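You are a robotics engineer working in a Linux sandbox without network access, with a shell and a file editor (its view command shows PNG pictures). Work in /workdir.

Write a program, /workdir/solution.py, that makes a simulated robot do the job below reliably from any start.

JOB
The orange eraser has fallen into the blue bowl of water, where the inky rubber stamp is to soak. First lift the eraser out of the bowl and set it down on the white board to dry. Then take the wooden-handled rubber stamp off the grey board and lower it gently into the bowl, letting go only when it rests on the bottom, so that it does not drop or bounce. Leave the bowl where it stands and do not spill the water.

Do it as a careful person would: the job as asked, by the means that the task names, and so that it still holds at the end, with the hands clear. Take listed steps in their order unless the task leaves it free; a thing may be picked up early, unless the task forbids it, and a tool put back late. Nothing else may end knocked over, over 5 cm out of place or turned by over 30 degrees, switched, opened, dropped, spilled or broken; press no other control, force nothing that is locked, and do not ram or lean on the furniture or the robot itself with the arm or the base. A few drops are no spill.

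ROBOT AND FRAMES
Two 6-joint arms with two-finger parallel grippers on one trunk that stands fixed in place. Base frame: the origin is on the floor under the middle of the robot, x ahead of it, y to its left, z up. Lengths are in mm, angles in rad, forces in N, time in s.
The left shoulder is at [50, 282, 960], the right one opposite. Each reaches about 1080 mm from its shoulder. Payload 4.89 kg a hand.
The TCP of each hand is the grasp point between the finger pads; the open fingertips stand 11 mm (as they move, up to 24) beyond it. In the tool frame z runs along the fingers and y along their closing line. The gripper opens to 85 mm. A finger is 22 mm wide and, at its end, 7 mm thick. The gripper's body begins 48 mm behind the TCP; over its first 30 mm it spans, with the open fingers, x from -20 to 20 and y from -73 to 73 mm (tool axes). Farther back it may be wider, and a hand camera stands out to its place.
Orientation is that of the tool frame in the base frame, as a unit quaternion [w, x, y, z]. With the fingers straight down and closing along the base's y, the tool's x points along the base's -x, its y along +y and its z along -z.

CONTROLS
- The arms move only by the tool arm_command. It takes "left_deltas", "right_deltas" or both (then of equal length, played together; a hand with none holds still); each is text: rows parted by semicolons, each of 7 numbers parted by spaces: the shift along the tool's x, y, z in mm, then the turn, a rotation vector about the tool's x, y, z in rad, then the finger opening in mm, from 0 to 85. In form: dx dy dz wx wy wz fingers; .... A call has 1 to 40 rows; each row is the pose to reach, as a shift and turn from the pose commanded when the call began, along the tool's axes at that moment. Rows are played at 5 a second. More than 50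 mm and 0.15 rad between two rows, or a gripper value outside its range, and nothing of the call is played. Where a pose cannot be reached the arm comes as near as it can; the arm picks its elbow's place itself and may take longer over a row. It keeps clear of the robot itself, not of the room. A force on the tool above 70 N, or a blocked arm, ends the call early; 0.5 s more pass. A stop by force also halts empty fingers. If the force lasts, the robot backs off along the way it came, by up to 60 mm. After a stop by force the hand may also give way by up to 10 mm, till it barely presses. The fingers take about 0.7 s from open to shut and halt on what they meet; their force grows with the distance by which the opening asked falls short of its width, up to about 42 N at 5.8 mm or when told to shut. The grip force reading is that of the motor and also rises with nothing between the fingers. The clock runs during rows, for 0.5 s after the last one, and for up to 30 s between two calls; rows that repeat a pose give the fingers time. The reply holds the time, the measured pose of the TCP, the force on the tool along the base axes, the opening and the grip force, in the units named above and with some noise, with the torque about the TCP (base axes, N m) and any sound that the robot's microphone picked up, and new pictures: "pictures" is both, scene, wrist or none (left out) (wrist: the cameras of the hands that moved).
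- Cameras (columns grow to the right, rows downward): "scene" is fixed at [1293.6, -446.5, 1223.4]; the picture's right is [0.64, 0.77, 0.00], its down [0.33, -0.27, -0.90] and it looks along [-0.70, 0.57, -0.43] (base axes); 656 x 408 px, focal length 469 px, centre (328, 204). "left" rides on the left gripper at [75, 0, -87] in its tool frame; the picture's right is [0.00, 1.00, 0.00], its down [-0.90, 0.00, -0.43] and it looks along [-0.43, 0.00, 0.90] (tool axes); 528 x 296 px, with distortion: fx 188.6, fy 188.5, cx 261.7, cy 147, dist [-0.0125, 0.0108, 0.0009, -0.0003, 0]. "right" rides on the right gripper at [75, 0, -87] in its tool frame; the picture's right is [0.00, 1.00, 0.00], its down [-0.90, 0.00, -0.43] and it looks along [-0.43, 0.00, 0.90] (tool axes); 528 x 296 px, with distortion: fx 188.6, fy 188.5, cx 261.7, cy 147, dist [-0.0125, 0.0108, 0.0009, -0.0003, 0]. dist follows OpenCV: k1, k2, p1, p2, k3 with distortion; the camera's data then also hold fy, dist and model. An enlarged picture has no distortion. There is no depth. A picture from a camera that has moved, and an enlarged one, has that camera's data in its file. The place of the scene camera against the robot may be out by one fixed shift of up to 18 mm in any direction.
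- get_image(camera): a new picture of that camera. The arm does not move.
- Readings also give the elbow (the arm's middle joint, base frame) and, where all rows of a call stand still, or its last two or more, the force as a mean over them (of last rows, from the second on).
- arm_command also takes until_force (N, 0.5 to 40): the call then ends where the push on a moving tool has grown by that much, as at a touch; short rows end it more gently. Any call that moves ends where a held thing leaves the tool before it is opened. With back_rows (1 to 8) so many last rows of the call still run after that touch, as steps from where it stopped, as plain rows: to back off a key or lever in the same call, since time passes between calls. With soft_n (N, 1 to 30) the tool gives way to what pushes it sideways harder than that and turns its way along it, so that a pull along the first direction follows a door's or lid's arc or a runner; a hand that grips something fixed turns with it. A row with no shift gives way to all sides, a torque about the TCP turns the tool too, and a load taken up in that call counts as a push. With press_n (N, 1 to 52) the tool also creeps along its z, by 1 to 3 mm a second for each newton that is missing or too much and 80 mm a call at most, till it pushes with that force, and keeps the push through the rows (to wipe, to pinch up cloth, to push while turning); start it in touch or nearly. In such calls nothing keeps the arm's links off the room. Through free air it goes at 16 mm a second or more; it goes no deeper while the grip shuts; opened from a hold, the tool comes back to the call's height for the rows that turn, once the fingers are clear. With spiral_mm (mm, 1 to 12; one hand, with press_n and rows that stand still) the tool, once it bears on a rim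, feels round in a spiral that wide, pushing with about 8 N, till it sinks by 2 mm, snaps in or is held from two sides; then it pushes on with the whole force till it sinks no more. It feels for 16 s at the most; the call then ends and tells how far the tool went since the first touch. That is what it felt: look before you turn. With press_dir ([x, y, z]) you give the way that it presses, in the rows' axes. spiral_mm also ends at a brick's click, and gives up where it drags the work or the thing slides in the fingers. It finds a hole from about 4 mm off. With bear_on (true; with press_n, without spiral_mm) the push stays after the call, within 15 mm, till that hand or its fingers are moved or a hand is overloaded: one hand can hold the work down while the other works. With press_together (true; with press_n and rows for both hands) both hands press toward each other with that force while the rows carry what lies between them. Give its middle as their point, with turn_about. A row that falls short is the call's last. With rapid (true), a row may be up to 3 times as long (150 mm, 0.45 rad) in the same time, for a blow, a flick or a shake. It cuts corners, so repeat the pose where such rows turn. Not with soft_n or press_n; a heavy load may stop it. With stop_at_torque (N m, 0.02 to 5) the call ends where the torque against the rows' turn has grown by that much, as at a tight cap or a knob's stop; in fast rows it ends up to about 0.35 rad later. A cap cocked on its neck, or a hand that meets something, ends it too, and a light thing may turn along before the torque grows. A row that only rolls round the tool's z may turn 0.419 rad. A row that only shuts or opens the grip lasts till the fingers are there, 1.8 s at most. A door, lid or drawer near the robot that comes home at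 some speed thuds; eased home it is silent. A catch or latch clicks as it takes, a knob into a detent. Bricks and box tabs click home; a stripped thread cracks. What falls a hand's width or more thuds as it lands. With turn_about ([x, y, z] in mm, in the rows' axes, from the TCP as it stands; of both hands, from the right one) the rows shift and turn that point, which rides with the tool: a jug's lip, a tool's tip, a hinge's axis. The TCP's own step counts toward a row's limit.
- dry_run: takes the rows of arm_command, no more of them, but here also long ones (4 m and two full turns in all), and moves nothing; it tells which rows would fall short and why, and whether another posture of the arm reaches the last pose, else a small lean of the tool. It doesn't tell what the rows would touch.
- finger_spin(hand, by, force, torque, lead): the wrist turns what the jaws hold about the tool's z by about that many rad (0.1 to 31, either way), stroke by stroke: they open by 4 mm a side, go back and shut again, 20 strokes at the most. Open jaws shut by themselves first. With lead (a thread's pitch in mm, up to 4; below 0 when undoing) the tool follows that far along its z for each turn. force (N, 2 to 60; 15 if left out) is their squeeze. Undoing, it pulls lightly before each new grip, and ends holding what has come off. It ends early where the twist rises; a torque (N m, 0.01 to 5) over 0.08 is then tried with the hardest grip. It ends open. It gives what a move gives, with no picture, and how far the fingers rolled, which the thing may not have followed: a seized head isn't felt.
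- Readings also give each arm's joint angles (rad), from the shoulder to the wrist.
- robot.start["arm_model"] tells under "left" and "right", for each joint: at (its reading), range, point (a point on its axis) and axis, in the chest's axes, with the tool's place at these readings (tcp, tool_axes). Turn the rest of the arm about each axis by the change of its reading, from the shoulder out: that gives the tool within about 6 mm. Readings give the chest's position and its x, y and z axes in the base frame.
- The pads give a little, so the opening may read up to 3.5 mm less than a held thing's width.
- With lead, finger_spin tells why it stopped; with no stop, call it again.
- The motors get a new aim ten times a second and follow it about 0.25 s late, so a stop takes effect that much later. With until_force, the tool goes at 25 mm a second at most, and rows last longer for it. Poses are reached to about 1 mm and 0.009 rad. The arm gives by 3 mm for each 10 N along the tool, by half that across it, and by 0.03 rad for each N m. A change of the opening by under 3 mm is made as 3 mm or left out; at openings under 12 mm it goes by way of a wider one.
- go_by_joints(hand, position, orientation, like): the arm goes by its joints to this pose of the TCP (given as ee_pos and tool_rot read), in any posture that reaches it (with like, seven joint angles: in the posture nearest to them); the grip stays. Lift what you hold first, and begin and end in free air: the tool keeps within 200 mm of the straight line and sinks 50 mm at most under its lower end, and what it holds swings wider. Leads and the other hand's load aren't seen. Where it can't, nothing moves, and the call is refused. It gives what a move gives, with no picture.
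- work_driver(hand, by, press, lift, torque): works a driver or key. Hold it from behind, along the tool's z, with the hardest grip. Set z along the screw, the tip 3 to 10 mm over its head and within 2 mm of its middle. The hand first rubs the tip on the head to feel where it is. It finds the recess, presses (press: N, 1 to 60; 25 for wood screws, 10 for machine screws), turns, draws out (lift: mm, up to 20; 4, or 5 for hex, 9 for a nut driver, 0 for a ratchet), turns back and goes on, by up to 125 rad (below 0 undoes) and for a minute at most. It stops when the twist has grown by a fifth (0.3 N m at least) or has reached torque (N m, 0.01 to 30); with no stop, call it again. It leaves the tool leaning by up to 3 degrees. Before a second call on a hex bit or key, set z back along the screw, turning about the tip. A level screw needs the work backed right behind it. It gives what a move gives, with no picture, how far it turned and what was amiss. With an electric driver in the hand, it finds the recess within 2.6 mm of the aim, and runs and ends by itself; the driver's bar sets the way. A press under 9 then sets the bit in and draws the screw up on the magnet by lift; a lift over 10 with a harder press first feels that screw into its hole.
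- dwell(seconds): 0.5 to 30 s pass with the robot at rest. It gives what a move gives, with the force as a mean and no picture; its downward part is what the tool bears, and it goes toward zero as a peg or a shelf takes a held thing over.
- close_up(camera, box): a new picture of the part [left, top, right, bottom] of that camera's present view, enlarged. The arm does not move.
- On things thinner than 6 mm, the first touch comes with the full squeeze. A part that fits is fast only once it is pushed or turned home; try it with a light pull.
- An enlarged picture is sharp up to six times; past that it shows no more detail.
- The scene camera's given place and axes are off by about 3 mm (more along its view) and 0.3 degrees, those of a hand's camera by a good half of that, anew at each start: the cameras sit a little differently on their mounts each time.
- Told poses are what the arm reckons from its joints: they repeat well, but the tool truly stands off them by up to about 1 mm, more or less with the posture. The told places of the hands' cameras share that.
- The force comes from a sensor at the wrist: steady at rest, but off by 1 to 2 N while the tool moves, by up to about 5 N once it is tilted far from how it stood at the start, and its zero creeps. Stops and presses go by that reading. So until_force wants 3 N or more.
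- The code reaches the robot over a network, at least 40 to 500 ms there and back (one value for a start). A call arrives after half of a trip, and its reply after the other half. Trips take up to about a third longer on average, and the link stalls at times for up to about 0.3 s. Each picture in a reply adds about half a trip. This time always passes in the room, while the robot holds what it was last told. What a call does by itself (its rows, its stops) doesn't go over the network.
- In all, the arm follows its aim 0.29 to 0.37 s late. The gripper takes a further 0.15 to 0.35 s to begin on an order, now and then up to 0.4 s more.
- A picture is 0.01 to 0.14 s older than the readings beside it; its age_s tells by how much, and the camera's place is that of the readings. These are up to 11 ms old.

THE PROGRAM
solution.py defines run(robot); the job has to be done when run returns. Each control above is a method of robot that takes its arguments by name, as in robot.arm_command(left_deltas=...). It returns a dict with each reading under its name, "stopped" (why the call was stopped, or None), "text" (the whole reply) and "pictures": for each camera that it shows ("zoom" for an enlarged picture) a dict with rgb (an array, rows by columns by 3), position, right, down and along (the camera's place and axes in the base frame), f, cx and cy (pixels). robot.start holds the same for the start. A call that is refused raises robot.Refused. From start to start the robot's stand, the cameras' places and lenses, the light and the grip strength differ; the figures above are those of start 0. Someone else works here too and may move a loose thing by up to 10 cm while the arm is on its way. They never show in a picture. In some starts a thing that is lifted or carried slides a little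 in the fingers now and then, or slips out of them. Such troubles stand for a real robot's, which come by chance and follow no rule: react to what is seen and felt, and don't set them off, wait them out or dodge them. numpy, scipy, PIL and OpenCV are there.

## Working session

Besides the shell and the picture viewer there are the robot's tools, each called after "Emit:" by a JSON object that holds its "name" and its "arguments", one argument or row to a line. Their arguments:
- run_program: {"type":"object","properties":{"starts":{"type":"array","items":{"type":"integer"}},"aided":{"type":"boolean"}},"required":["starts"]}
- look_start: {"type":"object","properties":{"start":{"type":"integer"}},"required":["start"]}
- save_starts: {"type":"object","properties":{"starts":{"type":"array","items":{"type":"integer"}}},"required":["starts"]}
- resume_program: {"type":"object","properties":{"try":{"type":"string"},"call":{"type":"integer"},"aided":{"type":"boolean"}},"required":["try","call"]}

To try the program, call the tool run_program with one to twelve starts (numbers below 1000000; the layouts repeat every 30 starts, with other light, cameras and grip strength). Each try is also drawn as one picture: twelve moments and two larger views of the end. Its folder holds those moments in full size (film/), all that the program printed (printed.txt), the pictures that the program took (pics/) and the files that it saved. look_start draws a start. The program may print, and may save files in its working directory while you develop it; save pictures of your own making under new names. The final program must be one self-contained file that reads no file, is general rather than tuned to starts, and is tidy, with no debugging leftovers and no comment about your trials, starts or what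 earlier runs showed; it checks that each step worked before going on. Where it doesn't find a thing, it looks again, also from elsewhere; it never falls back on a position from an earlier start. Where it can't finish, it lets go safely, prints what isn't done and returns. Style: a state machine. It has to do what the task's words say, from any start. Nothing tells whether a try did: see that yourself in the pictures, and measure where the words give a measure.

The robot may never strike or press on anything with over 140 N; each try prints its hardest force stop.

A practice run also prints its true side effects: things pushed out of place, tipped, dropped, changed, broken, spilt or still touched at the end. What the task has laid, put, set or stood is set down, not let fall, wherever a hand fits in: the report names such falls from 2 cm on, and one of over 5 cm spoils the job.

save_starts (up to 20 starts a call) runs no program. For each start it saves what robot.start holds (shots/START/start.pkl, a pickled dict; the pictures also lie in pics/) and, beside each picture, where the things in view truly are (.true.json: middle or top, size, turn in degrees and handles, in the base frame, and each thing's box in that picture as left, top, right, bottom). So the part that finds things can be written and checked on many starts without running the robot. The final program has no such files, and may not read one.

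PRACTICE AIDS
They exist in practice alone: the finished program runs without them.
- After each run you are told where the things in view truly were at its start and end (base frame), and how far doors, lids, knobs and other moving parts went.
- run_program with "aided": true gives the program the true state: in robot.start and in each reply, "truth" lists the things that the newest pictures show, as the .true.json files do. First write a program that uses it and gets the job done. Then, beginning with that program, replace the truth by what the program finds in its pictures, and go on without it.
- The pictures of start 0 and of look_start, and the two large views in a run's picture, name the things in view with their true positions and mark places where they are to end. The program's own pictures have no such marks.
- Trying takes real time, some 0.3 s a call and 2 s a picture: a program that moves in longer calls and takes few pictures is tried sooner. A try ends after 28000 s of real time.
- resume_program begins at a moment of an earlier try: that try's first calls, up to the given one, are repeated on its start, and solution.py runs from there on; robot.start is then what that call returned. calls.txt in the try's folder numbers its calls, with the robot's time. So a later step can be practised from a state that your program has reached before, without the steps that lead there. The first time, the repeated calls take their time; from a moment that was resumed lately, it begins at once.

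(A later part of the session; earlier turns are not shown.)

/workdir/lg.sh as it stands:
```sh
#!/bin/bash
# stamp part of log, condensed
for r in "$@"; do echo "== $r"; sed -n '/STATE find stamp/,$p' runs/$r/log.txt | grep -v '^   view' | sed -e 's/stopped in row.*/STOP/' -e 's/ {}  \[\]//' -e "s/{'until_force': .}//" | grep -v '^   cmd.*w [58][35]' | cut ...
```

Emit:
{"name": "run_program", "arguments": {
  "starts": [101,102,103,104,105,106]
}}

```text
start 101: the program ran to its end; ended at 144 s after 67 calls; force stops 0; side effects: none; picture: runs/012_start101/film.png
truly, at the start (base frame, mm): white mount board top [795.0, -250.0, 762.0], turned -90.0 degrees; rubber stamp middle [795.0, 170.0, 801.0], turned -90.0 degrees; bowl of water middle [795.0, -50.0, 794.0], turned -90.0 degrees; white mount board middle [795.0, -250.0, 761.0], turned -90.0 degrees; blue paper tape middle [815.0, -400.0, 767.0], turned -90.0 degrees; grey mount board middle [795.0, 170.0, 761.0], turned -90.0 degrees
truly, at the end (base frame, mm): eraser middle [796.0, -253.0, 768.0], turned -89.0 degrees; white mount board top [795.0, -250.0, 762.0], turned -90.0 degrees; rubber stamp middle [795.0, -50.0, 807.0], turned -90.0 degrees; bowl of water middle [795.0, -50.0, 794.0], turned -90.0 degrees; blue paper tape middle [815.0, -400.0, 767.0], turned -90.0 degrees; white mount board middle [795.0, -250.0, 761.0], turned -90.0 degrees
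truly, parts that move: tuck flap of the marker box turns from 0 (shut) to 90 (open) degrees: 94 at the start, 94 to 94 on the way, 94 at the end; lid of the marker box turns from 0 (shut) to 180 (open) degrees: 74 at the start, 74 to 74 on the way, 74 at the end; quilt page of the glue book turns from 0 (shut) to 180 (open) degrees: -0 at the start, -0 to -0 on the way, -0 at the end; second page of the glue book turns from 0 (shut) to 180 (open) degrees: -0 at the start, -0 to -0 on the way, -0 at the end; third page of the glue book turns from 0 (shut) to 180 (open) degrees: -0 at the start, -0 to -0 on the way, -0 at the end
Done: the eraser lies on the white board and the stamp stands in the bowl.

start 102: the program ran to its end; ended at 147 s after 67 calls; force stops 0; side effects: none; picture: runs/012_start102/film.png
truly, at the start (base frame, mm): white mount board top [895.0, -200.0, 762.0], turned -90.0 degrees; rubber stamp middle [895.0, 220.0, 801.0], turned -90.0 degrees; bowl of water middle [895.0, 0.0, 794.0], turned -90.0 degrees; white mount board middle [895.0, -200.0, 761.0], turned -90.0 degrees; blue paper tape middle [915.0, -350.0, 767.0], turned -90.0 degrees
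truly, at the end (base frame, mm): eraser middle [898.0, -202.0, 768.0], turned -90.0 degrees; white mount board top [895.0, -200.0, 762.0], turned -90.0 degrees; rubber stamp middle [896.0, 0.0, 807.0], turned -90.0 degrees; bowl of water middle [895.0, 0.0, 794.0], turned -90.0 degrees
truly, parts that move: tuck flap of the marker box turns from 0 (shut) to 90 (open) degrees: 94 at the start, 94 to 94 on the way, 94 at the end; lid of the marker box turns from 0 (shut) to 180 (open) degrees: 74 at the start, 74 to 74 on the way, 74 at the end; quilt page of the glue book turns from 0 (shut) to 180 (open) degrees: -0 at the start, -0 to -0 on the way, -0 at the end; second page of the glue book turns from 0 (shut) to 180 (open) degrees: -0 at the start, -0 to -0 on the way, -0 at the end; third page of the glue book turns from 0 (shut) to 180 (open) degrees: -0 at the start, -0 to -0 on the way, -0 at the end
Done: the eraser lies on the white board and the stamp stands in the bowl.

start 103: the program ran to its end; ended at 149 s after 67 calls; force stops 0; side effects: none; picture: runs/012_start103/film.png
truly, at the start (base frame, mm): white mount board top [845.0, -200.0, 762.0], turned -90.0 degrees; rubber stamp middle [845.0, 220.0, 801.0], turned -90.0 degrees; bowl of water middle [845.0, 0.0, 794.0], turned -90.0 degrees; grey mount board middle [845.0, 220.0, 761.0], turned -90.0 degrees
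truly, at the end (base frame, mm): eraser middle [844.0, -201.0, 768.0], turned -89.0 degrees; white mount board top [845.0, -200.0, 762.0], turned -90.0 degrees; rubber stamp middle [846.0, 0.0, 807.0], turned -90.0 degrees; bowl of water middle [845.0, 0.0, 794.0], turned -90.0 degrees
truly, parts that move: tuck flap of the marker box turns from 0 (shut) to 90 (open) degrees: 94 at the start, 94 to 94 on the way, 94 at the end; lid of the marker box turns from 0 (shut) to 180 (open) degrees: 74 at the start, 74 to 74 on the way, 74 at the end; quilt page of the glue book turns from 0 (shut) to 180 (open) degrees: -0 at the start, -0 to -0 on the way, -0 at the end; second page of the glue book turns from 0 (shut) to 180 (open) degrees: -0 at the start, -0 to -0 on the way, -0 at the end; third page of the glue book turns from 0 (shut) to 180 (open) degrees: -0 at the start, -0 to -0 on the way, -0 at the end
Done: the eraser lies on the white board and the stamp stands in the bowl.

start 104: the program ran to its end; ended at 154 s after 67 calls; force stops 0; side effects: none; picture: runs/012_start104/film.png
truly, at the start (base frame, mm): white mount board top [845.0, -250.0, 762.0], turned -90.0 degrees; rubber stamp middle [845.0, 170.0, 801.0], turned -90.0 degrees; bowl of water middle [845.0, -50.0, 794.0], turned -90.0 degrees; grey mount board middle [845.0, 170.0, 761.0], turned -90.0 degrees; white mount board middle [845.0, -250.0, 761.0], turned -90.0 degrees; blue paper tape middle [865.0, -400.0, 767.0], turned -90.0 degrees
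truly, at the end (base frame, mm): eraser middle [846.0, -249.0, 768.0], turned -89.0 degrees; white mount board top [845.0, -250.0, 762.0], turned -90.0 degrees; rubber stamp middle [846.0, -50.0, 807.0], turned -90.0 degrees; bowl of water middle [845.0, -50.0, 794.0], turned -90.0 degrees
truly, parts that move: tuck flap of the marker box turns from 0 (shut) to 90 (open) degrees: 94 at the start, 94 to 94 on the way, 94 at the end; lid of the marker box turns from 0 (shut) to 180 (open) degrees: 74 at the start, 74 to 74 on the way, 74 at the end; quilt page of the glue book turns from 0 (shut) to 180 (open) degrees: -0 at the start, -0 to -0 on the way, -0 at the end; second page of the glue book turns from 0 (shut) to 180 (open) degrees: -0 at the start, -0 to -0 on the way, -0 at the end; third page of the glue book turns from 0 (shut) to 180 (open) degrees: -0 at the start, -0 to -0 on the way, -0 at the end
Done: the eraser lies on the white board and the stamp stands in the bowl.

start 105: the program ran to its end; ended at 149 s after 67 calls; force stops 0; side effects: none; picture: runs/012_start105/film.png
truly, at the start (base frame, mm): white mount board top [845.0, -150.0, 762.0], turned -90.0 degrees; rubber stamp middle [845.0, 270.0, 801.0], turned -90.0 degrees; bowl of water middle [845.0, 50.0, 794.0], turned -90.0 degrees; grey mount board middle [845.0, 270.0, 761.0], turned -90.0 degrees; blue paper tape middle [865.0, -300.0, 767.0], turned -90.0 degrees; white mount board middle [845.0, -150.0, 761.0], turned -90.0 degrees
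truly, at the end (base frame, mm): eraser middle [846.0, -151.0, 768.0], turned -91.0 degrees; white mount board top [845.0, -150.0, 762.0], turned -90.0 degrees; rubber stamp middle [845.0, 50.0, 807.0], turned -89.0 degrees; bowl of water middle [845.0, 50.0, 794.0], turned -90.0 degrees
truly, parts that move: tuck flap of the marker box turns from 0 (shut) to 90 (open) degrees: 94 at the start, 94 to 94 on the way, 94 at the end; lid of the marker box turns from 0 (shut) to 180 (open) degrees: 74 at the start, 74 to 74 on the way, 74 at the end; quilt page of the glue book turns from 0 (shut) to 180 (open) degrees: -0 at the start, -0 to -0 on the way, -0 at the end; second page of the glue book turns from 0 (shut) to 180 (open) degrees: -0 at the start, -0 to -0 on the way, -0 at the end; third page of the glue book turns from 0 (shut) to 180 (open) degrees: -0 at the start, -0 to -0 on the way, -0 at the end
Done: the eraser lies on the white board and the stamp stands in the bowl.

start 106: the program ran to its end; ended at 160 s after 67 calls; force stops 0; side effects: none; picture: runs/012_start106/film.png
truly, at the start (base frame, mm): white mount board top [795.0, -250.0, 762.0], turned -90.0 degrees; rubber stamp middle [795.0, 170.0, 801.0], turned -90.0 degrees; bowl of water middle [795.0, -50.0, 794.0], turned -90.0 degrees; grey mount board middle [795.0, 170.0, 761.0], turned -90.0 degrees; white mount board middle [795.0, -250.0, 761.0], turned -90.0 degrees; blue paper tape middle [815.0, -400.0, 767.0], turned -90.0 degrees
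truly, at the end (base frame, mm): eraser middle [801.0, -252.0, 768.0], turned -90.0 degrees; white mount board top [795.0, -250.0, 762.0], turned -90.0 degrees; rubber stamp middle [795.0, -50.0, 807.0], turned -91.0 degrees; bowl of water middle [795.0, -50.0, 794.0], turned -90.0 degrees; blue paper tape middle [815.0, -400.0, 767.0], turned -90.0 degrees; white mount board middle [795.0, -250.0, 761.0], turned -90.0 degrees
truly, parts that move: tuck flap of the marker box turns from 0 (shut) to 90 (open) degrees: 94 at the start, 94 to 94 on the way, 94 at the end; lid of the marker box turns from 0 (shut) to 180 (open) degrees: 74 at the start, 74 to 74 on the way, 74 at the end; quilt page of the glue book turns from 0 (shut) to 180 (open) degrees: -0 at the start, -0 to -0 on the way, -0 at the end; second page of the glue book turns from 0 (shut) to 180 (open) degrees: -0 at the start, -0 to -0 on the way, -0 at the end; third page of the glue book turns from 0 (shut) to 180 (open) degrees: -0 at the start, -0 to -0 on the way, -0 at the end
Done: the eraser lies on the white board and the stamp stands in the bowl.
```

```bash
cd /workdir && cp main.py main_v3.py
```

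```text
(no output)
```

Emit:
{"name": "run_program", "arguments": {
  "starts": [17,23,48,314,777,2025,5191,31337,90210,424243,650008,999999]
}}

```text
start 17: the program ran to its end; ended at 192 s after 97 calls; force stops 0; side effects: none; picture: runs/013_start17/film.png
truly, at the start (base frame, mm): white mount board top [895.0, -200.0, 762.0], turned -90.0 degrees; rubber stamp middle [895.0, 220.0, 801.0], turned -90.0 degrees; bowl of water middle [895.0, 0.0, 794.0], turned -90.0 degrees; white mount board middle [895.0, -200.0, 761.0], turned -90.0 degrees; blue paper tape middle [915.0, -350.0, 767.0], turned -90.0 degrees
truly, at the end (base frame, mm): eraser middle [897.0, -201.0, 768.0], turned -90.0 degrees; white mount board top [896.0, -200.0, 762.0], turned -90.0 degrees; rubber stamp middle [896.0, 0.0, 807.0], turned -90.0 degrees; bowl of water middle [895.0, 0.0, 794.0], turned -90.0 degrees
truly, parts that move: tuck flap of the marker box turns from 0 (shut) to 90 (open) degrees: 94 at the start, 94 to 94 on the way, 94 at the end; lid of the marker box turns from 0 (shut) to 180 (open) degrees: 74 at the start, 74 to 74 on the way, 74 at the end; quilt page of the glue book turns from 0 (shut) to 180 (open) degrees: -0 at the start, -0 to -0 on the way, -0 at the end; second page of the glue book turns from 0 (shut) to 180 (open) degrees: -0 at the start, -0 to -0 on the way, -0 at the end; third page of the glue book turns from 0 (shut) to 180 (open) degrees: -0 at the start, -0 to -0 on the way, -0 at the end
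Done: the eraser lies on the white board and the stamp stands in the bowl.

start 23: the program ran to its end; ended at 162 s after 67 calls; force stops 0; side effects: none; picture: runs/013_start23/film.png
truly, at the start (base frame, mm): white mount board top [845.0, -250.0, 762.0], turned -90.0 degrees; rubber stamp middle [845.0, 170.0, 801.0], turned -90.0 degrees; bowl of water middle [845.0, -50.0, 794.0], turned -90.0 degrees; grey mount board middle [845.0, 170.0, 761.0], turned -90.0 degrees; blue paper tape middle [865.0, -400.0, 767.0], turned -90.0 degrees; white mount board middle [845.0, -250.0, 761.0], turned -90.0 degrees
truly, at the end (base frame, mm): eraser middle [845.0, -252.0, 768.0], turned -90.0 degrees; white mount board top [846.0, -250.0, 762.0], turned -90.0 degrees; rubber stamp middle [846.0, -50.0, 807.0], turned -91.0 degrees; bowl of water middle [845.0, -50.0, 794.0], turned -90.0 degrees
truly, parts that move: tuck flap of the marker box turns from 0 (shut) to 90 (open) degrees: 94 at the start, 94 to 94 on the way, 94 at the end; lid of the marker box turns from 0 (shut) to 180 (open) degrees: 74 at the start, 74 to 74 on the way, 74 at the end; quilt page of the glue book turns from 0 (shut) to 180 (open) degrees: -0 at the start, -0 to -0 on the way, -0 at the end; second page of the glue book turns from 0 (shut) to 180 (open) degrees: -0 at the start, -0 to -0 on the way, -0 at the end; third page of the glue book turns from 0 (shut) to 180 (open) degrees: -0 at the start, -0 to -0 on the way, -0 at the end
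Done: the eraser lies on the white board and the stamp stands in the bowl.

start 48: the program ran to its end; ended at 151 s after 74 calls; force stops 0; side effects: none; picture: runs/013_start48/film.png
truly, at the start (base frame, mm): white mount board top [845.0, -200.0, 762.0], turned -90.0 degrees; rubber stamp middle [845.0, 220.0, 801.0], turned -90.0 degrees; bowl of water middle [845.0, 0.0, 794.0], turned -90.0 degrees
truly, at the end (base frame, mm): eraser middle [845.0, -202.0, 768.0], turned -90.0 degrees; white mount board top [845.0, -200.0, 762.0], turned -90.0 degrees; rubber stamp middle [845.0, 0.0, 807.0], turned -60.0 degrees; bowl of water middle [845.0, 0.0, 794.0], turned -90.0 degrees
truly, parts that move: tuck flap of the marker box turns from 0 (shut) to 90 (open) degrees: 94 at the start, 94 to 94 on the way, 94 at the end; lid of the marker box turns from 0 (shut) to 180 (open) degrees: 74 at the start, 74 to 74 on the way, 74 at the end; quilt page of the glue book turns from 0 (shut) to 180 (open) degrees: -0 at the start, -0 to -0 on the way, -0 at the end; second page of the glue book turns from 0 (shut) to 180 (open) degrees: -0 at the start, -0 to -0 on the way, -0 at the end; third page of the glue book turns from 0 (shut) to 180 (open) degrees: -0 at the start, -0 to -0 on the way, -0 at the end
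stamp, lower: it is no longer over its place
Done: the eraser lies on the white board and the stamp stands in the bowl.

start 314: the program ran to its end; ended at 158 s after 67 calls; force stops 0; side effects: none; picture: runs/013_start314/film.png
truly, at the start (base frame, mm): white mount board top [845.0, -250.0, 762.0], turned -90.0 degrees; rubber stamp middle [845.0, 170.0, 801.0], turned -90.0 degrees; bowl of water middle [845.0, -50.0, 794.0], turned -90.0 degrees
truly, at the end (base frame, mm): eraser middle [845.0, -251.0, 768.0], turned -90.0 degrees; white mount board top [846.0, -250.0, 762.0], turned -90.0 degrees; rubber stamp middle [846.0, -50.0, 807.0], turned -91.0 degrees; bowl of water middle [845.0, -50.0, 794.0], turned -90.0 degrees
truly, parts that move: tuck flap of the marker box turns from 0 (shut) to 90 (open) degrees: 94 at the start, 94 to 94 on the way, 94 at the end; lid of the marker box turns from 0 (shut) to 180 (open) degrees: 74 at the start, 74 to 74 on the way, 74 at the end; quilt page of the glue book turns from 0 (shut) to 180 (open) degrees: -0 at the start, -0 to -0 on the way, -0 at the end; second page of the glue book turns from 0 (shut) to 180 (open) degrees: -0 at the start, -0 to -0 on the way, -0 at the end; third page of the glue book turns from 0 (shut) to 180 (open) degrees: -0 at the start, -0 to -0 on the way, -0 at the end
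Done: the eraser lies on the white board and the stamp stands in the bowl.

start 777: the program ran to its end; ended at 143 s after 67 calls; force stops 0; side effects: none; picture: runs/013_start777/film.png
truly, at the start (base frame, mm): white mount board top [845.0, -250.0, 762.0], turned -90.0 degrees; rubber stamp middle [845.0, 170.0, 801.0], turned -90.0 degrees; bowl of water middle [845.0, -50.0, 794.0], turned -90.0 degrees; grey mount board middle [845.0, 170.0, 761.0], turned -90.0 degrees; white mount board middle [845.0, -250.0, 761.0], turned -90.0 degrees; blue paper tape middle [865.0, -400.0, 767.0], turned -90.0 degrees
truly, at the end (base frame, mm): eraser middle [847.0, -251.0, 768.0], turned -90.0 degrees; white mount board top [846.0, -250.0, 762.0], turned -90.0 degrees; rubber stamp middle [845.0, -50.0, 807.0], turned -90.0 degrees; bowl of water middle [845.0, -50.0, 794.0], turned -90.0 degrees
truly, parts that move: tuck flap of the marker box turns from 0 (shut) to 90 (open) degrees: 94 at the start, 94 to 94 on the way, 94 at the end; lid of the marker box turns from 0 (shut) to 180 (open) degrees: 74 at the start, 74 to 74 on the way, 74 at the end; quilt page of the glue book turns from 0 (shut) to 180 (open) degrees: -0 at the start, -0 to -0 on the way, -0 at the end; second page of the glue book turns from 0 (shut) to 180 (open) degrees: -0 at the start, -0 to -0 on the way, -0 at the end; third page of the glue book turns from 0 (shut) to 180 (open) degrees: -0 at the start, -0 to -0 on the way, -0 at the end
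Done: the eraser lies on the white board and the stamp stands in the bowl.

start 2025: the program ran to its end; ended at 148 s after 67 calls; force stops 0; side effects: none; picture: runs/013_start2025/film.png
truly, at the start (base frame, mm): white mount board top [845.0, -150.0, 762.0], turned -90.0 degrees; rubber stamp middle [845.0, 270.0, 801.0], turned -90.0 degrees; bowl of water middle [845.0, 50.0, 794.0], turned -90.0 degrees; grey mount board middle [845.0, 270.0, 761.0], turned -90.0 degrees
truly, at the end (base frame, mm): eraser middle [848.0, -153.0, 768.0], turned -90.0 degrees; white mount board top [845.0, -150.0, 762.0], turned -90.0 degrees; rubber stamp middle [846.0, 50.0, 807.0], turned -90.0 degrees; bowl of water middle [845.0, 50.0, 794.0], turned -90.0 degrees
truly, parts that move: tuck flap of the marker box turns from 0 (shut) to 90 (open) degrees: 94 at the start, 94 to 94 on the way, 94 at the end; lid of the marker box turns from 0 (shut) to 180 (open) degrees: 74 at the start, 74 to 74 on the way, 74 at the end; quilt page of the glue book turns from 0 (shut) to 180 (open) degrees: -0 at the start, -0 to -0 on the way, -0 at the end; second page of the glue book turns from 0 (shut) to 180 (open) degrees: -0 at the start, -0 to -0 on the way, -0 at the end; third page of the glue book turns from 0 (shut) to 180 (open) degrees: -0 at the start, -0 to -0 on the way, -0 at the end
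Done: the eraser lies on the white board and the stamp stands in the bowl.

start 5191: the program ran to its end; ended at 135 s after 67 calls; force stops 0; side effects: none; picture: runs/013_start5191/film.png
truly, at the start (base frame, mm): white mount board top [795.0, -250.0, 762.0], turned -90.0 degrees; rubber stamp middle [795.0, 170.0, 801.0], turned -90.0 degrees; bowl of water middle [795.0, -50.0, 794.0], turned -90.0 degrees; white mount board middle [795.0, -250.0, 761.0], turned -90.0 degrees; blue paper tape middle [815.0, -400.0, 767.0], turned -90.0 degrees; grey mount board middle [795.0, 170.0, 761.0], turned -90.0 degrees
truly, at the end (base frame, mm): eraser middle [798.0, -251.0, 768.0], turned -89.0 degrees; white mount board top [796.0, -250.0, 762.0], turned -90.0 degrees; rubber stamp middle [795.0, -50.0, 807.0], turned -90.0 degrees; bowl of water middle [795.0, -50.0, 794.0], turned -90.0 degrees; blue paper tape middle [815.0, -400.0, 767.0], turned -90.0 degrees; white mount board middle [796.0, -250.0, 761.0], turned -90.0 degrees
truly, parts that move: tuck flap of the marker box turns from 0 (shut) to 90 (open) degrees: 94 at the start, 94 to 94 on the way, 94 at the end; lid of the marker box turns from 0 (shut) to 180 (open) degrees: 74 at the start, 74 to 74 on the way, 74 at the end; quilt page of the glue book turns from 0 (shut) to 180 (open) degrees: -0 at the start, -0 to -0 on the way, -0 at the end; second page of the glue book turns from 0 (shut) to 180 (open) degrees: -0 at the start, -0 to -0 on the way, -0 at the end; third page of the glue book turns from 0 (shut) to 180 (open) degrees: -0 at the start, -0 to -0 on the way, -0 at the end
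Done: the eraser lies on the white board and the stamp stands in the bowl.

start 31337: the program ran to its end; ended at 142 s after 69 calls; force stops 0; side effects: none; picture: runs/013_start31337/film.png
truly, at the start (base frame, mm): white mount board top [895.0, -200.0, 762.0], turned -90.0 degrees; rubber stamp middle [895.0, 220.0, 801.0], turned -90.0 degrees; bowl of water middle [895.0, 0.0, 794.0], turned -90.0 degrees
truly, at the end (base frame, mm): eraser middle [899.0, -201.0, 768.0], turned -90.0 degrees; white mount board top [895.0, -200.0, 762.0], turned -90.0 degrees; rubber stamp middle [896.0, 0.0, 807.0], turned -90.0 degrees; bowl of water middle [895.0, 0.0, 794.0], turned -90.0 degrees
truly, parts that move: tuck flap of the marker box turns from 0 (shut) to 90 (open) degrees: 94 at the start, 94 to 94 on the way, 94 at the end; lid of the marker box turns from 0 (shut) to 180 (open) degrees: 74 at the start, 74 to 74 on the way, 74 at the end; quilt page of the glue book turns from 0 (shut) to 180 (open) degrees: -0 at the start, -0 to -0 on the way, -0 at the end; second page of the glue book turns from 0 (shut) to 180 (open) degrees: -0 at the start, -0 to -0 on the way, -0 at the end; third page of the glue book turns from 0 (shut) to 180 (open) degrees: -0 at the start, -0 to -0 on the way, -0 at the end
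Done: the eraser lies on the white board and the stamp stands in the bowl.

start 90210: the program ran to its end; ended at 143 s after 67 calls; force stops 0; side effects: none; picture: runs/013_start90210/film.png
truly, at the start (base frame, mm): white mount board top [845.0, -150.0, 762.0], turned -90.0 degrees; rubber stamp middle [845.0, 270.0, 801.0], turned -90.0 degrees; bowl of water middle [845.0, 50.0, 794.0], turned -90.0 degrees; white mount board middle [845.0, -150.0, 761.0], turned -90.0 degrees
truly, at the end (base frame, mm): eraser middle [845.0, -149.0, 768.0], turned -90.0 degrees; white mount board top [845.0, -150.0, 762.0], turned -90.0 degrees; rubber stamp middle [846.0, 50.0, 807.0], turned -90.0 degrees; bowl of water middle [845.0, 50.0, 794.0], turned -90.0 degrees
truly, parts that move: tuck flap of the marker box turns from 0 (shut) to 90 (open) degrees: 94 at the start, 94 to 94 on the way, 94 at the end; lid of the marker box turns from 0 (shut) to 180 (open) degrees: 74 at the start, 74 to 74 on the way, 74 at the end; quilt page of the glue book turns from 0 (shut) to 180 (open) degrees: -0 at the start, -0 to -0 on the way, -0 at the end; second page of the glue book turns from 0 (shut) to 180 (open) degrees: -0 at the start, -0 to -0 on the way, -0 at the end; third page of the glue book turns from 0 (shut) to 180 (open) degrees: -0 at the start, -0 to -0 on the way, -0 at the end
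Done: the eraser lies on the white board and the stamp stands in the bowl.

start 424243: the program ran to its end; ended at 179 s after 76 calls; force stops 0; side effects: none; picture: runs/013_start424243/film.png
truly, at the start (base frame, mm): white mount board top [845.0, -200.0, 762.0], turned -90.0 degrees; rubber stamp middle [845.0, 220.0, 801.0], turned -90.0 degrees; bowl of water middle [845.0, 0.0, 794.0], turned -90.0 degrees; grey mount board middle [845.0, 220.0, 761.0], turned -90.0 degrees; white mount board middle [845.0, -200.0, 761.0], turned -90.0 degrees
truly, at the end (base frame, mm): eraser middle [852.0, -201.0, 768.0], turned -90.0 degrees; white mount board top [848.0, -200.0, 762.0], turned -90.0 degrees; rubber stamp middle [844.0, 0.0, 807.0], turned -40.0 degrees; bowl of water middle [845.0, 0.0, 794.0], turned -90.0 degrees
truly, parts that move: tuck flap of the marker box turns from 0 (shut) to 90 (open) degrees: 94 at the start, 94 to 94 on the way, 94 at the end; lid of the marker box turns from 0 (shut) to 180 (open) degrees: 74 at the start, 74 to 74 on the way, 74 at the end; quilt page of the glue book turns from 0 (shut) to 180 (open) degrees: -0 at the start, -0 to -0 on the way, -0 at the end; second page of the glue book turns from 0 (shut) to 180 (open) degrees: -0 at the start, -0 to -0 on the way, -0 at the end; third page of the glue book turns from 0 (shut) to 180 (open) degrees: -0 at the start, -0 to -0 on the way, -0 at the end
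stamp: it has slid in the fingers
stamp: it has slid in the fingers
stamp, lower: it is no longer over its place
stamp: it has slid in the fingers
Done: the eraser lies on the white board and the stamp stands in the bowl.

start 650008: the program ran to its end; ended at 140 s after 67 calls; force stops 0; side effects: none; picture: runs/013_start650008/film.png
truly, at the start (base frame, mm): white mount board top [845.0, -250.0, 762.0], turned -90.0 degrees; rubber stamp middle [845.0, 170.0, 801.0], turned -90.0 degrees; bowl of water middle [845.0, -50.0, 794.0], turned -90.0 degrees; grey mount board middle [845.0, 170.0, 761.0], turned -90.0 degrees
truly, at the end (base frame, mm): eraser middle [846.0, -250.0, 768.0], turned -90.0 degrees; white mount board top [845.0, -250.0, 762.0], turned -90.0 degrees; rubber stamp middle [846.0, -50.0, 807.0], turned -89.0 degrees; bowl of water middle [845.0, -50.0, 794.0], turned -90.0 degrees
truly, parts that move: tuck flap of the marker box turns from 0 (shut) to 90 (open) degrees: 94 at the start, 94 to 94 on the way, 94 at the end; lid of the marker box turns from 0 (shut) to 180 (open) degrees: 74 at the start, 74 to 74 on the way, 74 at the end; quilt page of the glue book turns from 0 (shut) to 180 (open) degrees: -0 at the start, -0 to -0 on the way, -0 at the end; second page of the glue book turns from 0 (shut) to 180 (open) degrees: -0 at the start, -0 to -0 on the way, -0 at the end; third page of the glue book turns from 0 (shut) to 180 (open) degrees: -0 at the start, -0 to -0 on the way, -0 at the end
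Done: the eraser lies on the white board and the stamp stands in the bowl.

start 999999: the program ran to its end; ended at 139 s after 67 calls; force stops 0; side effects: none; picture: runs/013_start999999/film.png
truly, at the start (base frame, mm): white mount board top [845.0, -250.0, 762.0], turned -90.0 degrees; rubber stamp middle [845.0, 170.0, 801.0], turned -90.0 degrees; bowl of water middle [845.0, -50.0, 794.0], turned -90.0 degrees; grey mount board middle [845.0, 170.0, 761.0], turned -90.0 degrees
truly, at the end (base frame, mm): eraser middle [847.0, -251.0, 768.0], turned -90.0 degrees; white mount board top [845.0, -250.0, 762.0], turned -90.0 degrees; rubber stamp middle [846.0, -50.0, 807.0], turned -90.0 degrees; bowl of water middle [845.0, -50.0, 794.0], turned -90.0 degrees
truly, parts that move: tuck flap of the marker box turns from 0 (shut) to 90 (open) degrees: 94 at the start, 94 to 94 on the way, 94 at the end; lid of the marker box turns from 0 (shut) to 180 (open) degrees: 74 at the start, 74 to 74 on the way, 74 at the end; quilt page of the glue book turns from 0 (shut) to 180 (open) degrees: -0 at the start, -0 to -0 on the way, -0 at the end; second page of the glue book turns from 0 (shut) to 180 (open) degrees: -0 at the start, -0 to -0 on the way, -0 at the end; third page of the glue book turns from 0 (shut) to 180 (open) degrees: -0 at the start, -0 to -0 on the way, -0 at the end
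Done: the eraser lies on the white board and the stamp stands in the bowl.
```

```bash
cd /workdir && sed -i "s|grep -v '^   cmd.\*w \[58\]\[35\]'|grep -v '^   cmd.*w [58][2345]' \| sed '/STATE release/,\$d'|" lg.sh && ./lg.sh 013_start48 013_start424243 | grep -v -e support -e blob -e thing; ./lg.sh 013_start17 | grep -e STOP -e held -e bowl -e refit
```

```text
== 013_start48
STATE find stamp
   cmd 75.9 right 14 [550.6, -351.1, 1101.1] [-0.0, -0.0, -0.0] F [0.2, 0.4, -0.4] w 38.1
   bowl [844.2, 0.98, 830.21] 0.0
STATE choose_grasp stamp
   plan left (np.float64(0.005), [844.8, 219.7, 824.8], [0.0, -3.0, 0.0], 31, True) 0.1
   plan right (np.float64(0.496), [845.4, 220.1, 825.0], [40.0, 29.0, -0.0], 31, True) 0.1
STATE approach stamp
   refit stamp 5.0 [845.5, 219.5, 826.2] [-90.1, -0.1, 0.0] 0.94 from [844.9, 219.7, 826.2] [-90.7, -0.0, -0.0]
STATE grasp stamp
   refit stamp 5.0 [843.4, 219.2, 826.1] [90.1, 0.1, -0.1] 0.94 from [845.5, 219.5, 826.2] [-90.1, -0.1, 0.0]
   cmd 92.5 left 4 [845.1, 220.1, 825.3] [0.0, -3.0, 0.0] F [-0.7, -1.0, 1.2] w 31.2
   cmd 93.4 left 1 [845.1, 220.1, 825.4] [0.0, -3.0, 0.0] F [-0.9, -0.6, 1.7] w 31.2
   refit stamp 5.0 [844.5, 218.1, 826.1] [88.5, -0.0, -0.1] 0.93 from [845.5, 219.5, 826.2] [-90.1, -0.1, 0.0]
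STATE lift stamp
   cmd 97.0 left 13 [844.6, 219.7, 907.0] [-0.0, -3.0, 0.0] F [-0.7, 0.0, -0.8] w 31.2
STATE carry stamp
   cmd 101.1 left 17 [843.9, 2.5, 909.8] [20.0, -3.0, 0.0] F [0.2, 0.0, -2.1] w 31.2
   held [844.0, 0.4, 910.5] [108.1, -0.0, 0.0] in tool [0.7, -2.0, -0.7]
   bowl [844.53, -0.49, 829.9] 0.0
STATE lower stamp
   cmd 102.4 left 2 [844.1, 1.5, 909.5] [20.0, -3.0, 0.0] F [0.1, 0.1, -1.3] w 31.2
   cmd 106.0 left 14 [844.4, 1.7, 854.4] [20.0, -3.0, 0.0] F [0.2, 0.1, -0.9] w 31.2   []
   held [844.5, -0.4, 855.1] [108.2, -0.0, 0.0] in tool [0.7, -2.0, -0.7]
   bowl [844.81, -0.55, 829.8] 0.0
TROUBLE it is no longer over its place
STATE recover stamp
STATE carry stamp
   cmd 109.5 left 7 [845.1, 2.4, 908.4] [20.0, -3.0, 0.0] F [-0.3, -0.3, -0.5] w 31.2
   cmd 111.0 left 4 [844.3, 1.1, 907.8] [30.0, -3.0, 0.0] F [-0.3, -0.5, -0.9] w 31.2
   held [844.7, -0.9, 908.5] [117.7, -0.0, 0.2] in tool [0.7, -2.0, -0.7]
   bowl [844.7, -0.85, 830.11] 0.0
STATE lower stamp
   cmd 112.4 left 2 [844.3, 1.1, 907.7] [29.0, -3.0, 0.0] F [-0.5, -0.2, -1.0] w 31.2
   cmd 115.9 left 14 [844.0, 1.1, 855.8] [30.0, -2.0, -0.0] F [-0.1, 0.0, -0.2] w 31.2   []
   held [844.4, -0.9, 856.5] [118.2, 0.2, -0.4] in tool [0.7, -2.0, -0.7]
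   bowl [844.8, -0.63, 829.72] 0.0
   cmd 117.4 left 3 [845.1, 1.2, 850.9] [30.0, -3.0, 0.0] F [-0.1, 0.1, -1.4] w 31.2
   cmd 123.5 left 34 [844.7, 1.3, 832.4] [30.0, -3.0, 0.0] F [-1.0, -0.6, 0.6] w 31.2  STOP
   cmd 124.7 left 2 [844.1, 0.9, 832.1] [30.0, -3.0, 0.0] F [-0.5, -0.9, 1.6] w 31.2
STATE centre stamp
== 013_start424243
STATE find stamp
   cmd 84.0 right 14 [550.1, -350.7, 1101.1] [0.0, -0.0, -0.0] F [0.3, -0.7, 0.2] w 37.7
   bowl [845.5, 0.31, 830.06] 0.0
STATE choose_grasp stamp
   plan left (np.float64(0.005), [846.1, 219.0, 824.6], [0.0, 3.0, 0.0], 31, True) 0.1
   plan right (np.float64(0.495), [846.5, 219.4, 824.8], [40.0, 29.0, -0.0], 31, True) 0.1
STATE approach stamp
   refit stamp 5.0 [846.5, 219.1, 826.0] [-89.7, -0.1, 0.1] 0.97 from [846.0, 219.0, 826.0] [-90.5, -0.0, 0.0]
STATE grasp stamp
   refit stamp 5.0 [844.6, 218.9, 825.9] [89.9, 0.0, -0.1] 0.91 from [846.5, 219.1, 826.0] [-89.7, -0.1, 0.1]
   cmd 104.7 left 4 [846.6, 219.2, 825.3] [-0.0, 3.0, 0.0] F [0.2, 0.1, -0.2] w 31.3
   cmd 106.3 left 1 [846.6, 219.2, 825.3] [-0.0, 3.0, 0.0] F [0.3, 0.2, 0.1] w 31.3
   refit stamp 5.0 [844.7, 217.1, 825.9] [89.4, 0.0, -0.2] 0.93 from [846.5, 219.1, 826.0] [-89.7, -0.1, 0.1]
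STATE lift stamp
   cmd 110.5 left 13 [845.6, 219.1, 907.2] [-0.0, 3.0, 0.0] F [0.4, 0.6, -0.9] w 31.3
STATE carry stamp
   cmd 114.9 left 17 [847.8, 1.2, 908.7] [-0.0, 3.0, 0.0] F [0.2, 0.9, -0.7] w 31.3
   held [846.2, -0.9, 921.6] [91.3, -1.3, 6.3] in tool [1.0, -2.0, -12.9]
   bowl [845.59, -0.86, 829.61] 0.0
   cmd 117.1 left 3 [848.6, 1.3, 895.9] [0.0, 9.0, -1.0] F [0.5, 0.2, -1.0] w 31.3
   held [845.6, -0.5, 908.6] [91.5, 0.0, 0.0] in tool [1.0, -2.0, -12.9]
   bowl [845.88, -0.8, 829.44] 0.0
STATE lower stamp
   cmd 119.1 left 2 [848.6, 1.3, 895.8] [0.0, 9.0, -1.0] F [0.3, 0.2, -0.8] w 31.3
   cmd 122.9 left 14 [849.6, 1.1, 843.1] [-0.0, 10.0, -1.0] F [0.8, 0.2, -0.4] w 31.3   []
   held [845.9, -0.7, 844.3] [88.5, 1.2, -13.0] in tool [3.4, -1.9, -1.8]
   bowl [845.69, -0.81, 829.26] 0.0
TROUBLE it is no longer over its place
STATE recover stamp
STATE carry stamp
   cmd 127.8 left 9 [850.0, 1.1, 908.8] [-0.0, 10.0, -1.0] F [0.2, 0.6, -1.1] w 31.3
   cmd 131.8 left 15 [846.4, 3.1, 906.4] [50.0, -3.0, 1.0] F [0.0, 0.5, -1.1] w 31.3
   held [845.8, -0.4, 906.5] [139.8, 0.0, 4.4] in tool [3.1, -1.8, 0.1]
   bowl [846.56, -0.71, 829.1] 0.0
STATE lower stamp
   cmd 133.8 left 2 [847.2, 3.0, 906.3] [50.0, 1.0, 1.0] F [0.0, 0.5, -0.7] w 31.3
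   cmd 137.4 left 13 [847.2, 2.5, 855.3] [50.0, 1.0, 0.0] F [0.1, 0.2, -0.4] w 31.3   []
   held [846.6, -1.0, 855.1] [139.8, 0.4, 0.0] in tool [3.1, -1.8, 0.1]
   bowl [846.17, -0.5, 829.48] 0.0
   cmd 139.4 left 2 [847.1, 3.4, 852.3] [50.0, 1.0, 1.0] F [0.3, 0.3, -0.1] w 31.3
   cmd 146.4 left 35 [846.5, 2.7, 832.0] [50.0, 1.0, 1.0] F [0.0, 0.7, 1.3] w 31.3  STOP
   cmd 147.8 left 2 [846.5, 2.7, 832.0] [50.0, 1.0, 1.0] F [-0.8, 1.0, 2.2] w 31.3
STATE centre stamp
   bowl [896.16, 0.27, 830.81] 0.0
   refit stamp 5.0 [896.2, 219.2, 826.7] [90.3, 0.1, 0.2] 0.97 from [896.4, 218.3, 826.7] [89.7, 0.1, 0.1]
   refit stamp 5.0 [895.2, 219.3, 826.5] [90.9, 0.1, 0.1] 0.9 from [896.2, 219.2, 826.7] [90.3, 0.1, 0.2]
   refit stamp 5.0 [894.7, 217.3, 826.5] [89.7, 0.1, 0.0] 0.89 from [896.2, 219.2, 826.7] [90.3, 0.1, 0.2]
   held [896.5, 0.7, 909.3] [90.2, -0.3, 0.0] in tool [1.9, -1.4, -0.8]
   bowl [897.17, -0.95, 829.04] 0.0
   held [897.5, -1.1, 855.2] [90.1, 0.2, 0.0] in tool [1.9, -1.4, -0.8]
   bowl [897.35, -0.98, 828.93] 0.0
   cmd 122.5 left 34 [899.0, 0.2, 832.4] [-10.0, 12.0, -0.0] F [1.3, 0.3, 0.4] w 30.8  STOP
   cmd 131.3 left 20 [895.3, 0.3, 832.6] [-10.0, 12.0, -0.0] F [2.0, -0.4, 0.8] w 30.8  STOP
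   cmd 139.7 left 19 [901.8, 0.4, 833.7] [-10.0, 12.0, -0.0] F [1.0, -0.6, 1.1] w 30.8  STOP
   cmd 148.2 left 19 [898.7, 1.7, 833.5] [-10.0, 12.0, -0.0] F [1.1, -1.5, 0.2] w 30.8  STOP
   cmd 156.5 left 20 [898.9, -1.5, 833.6] [-10.0, 12.0, -0.0] F [1.6, -0.3, 0.3] w 30.8  STOP
   cmd 164.9 left 20 [899.2, 0.5, 832.6] [-10.0, 12.0, -0.0] F [0.4, -0.9, -0.1] w 30.8  STOP
```

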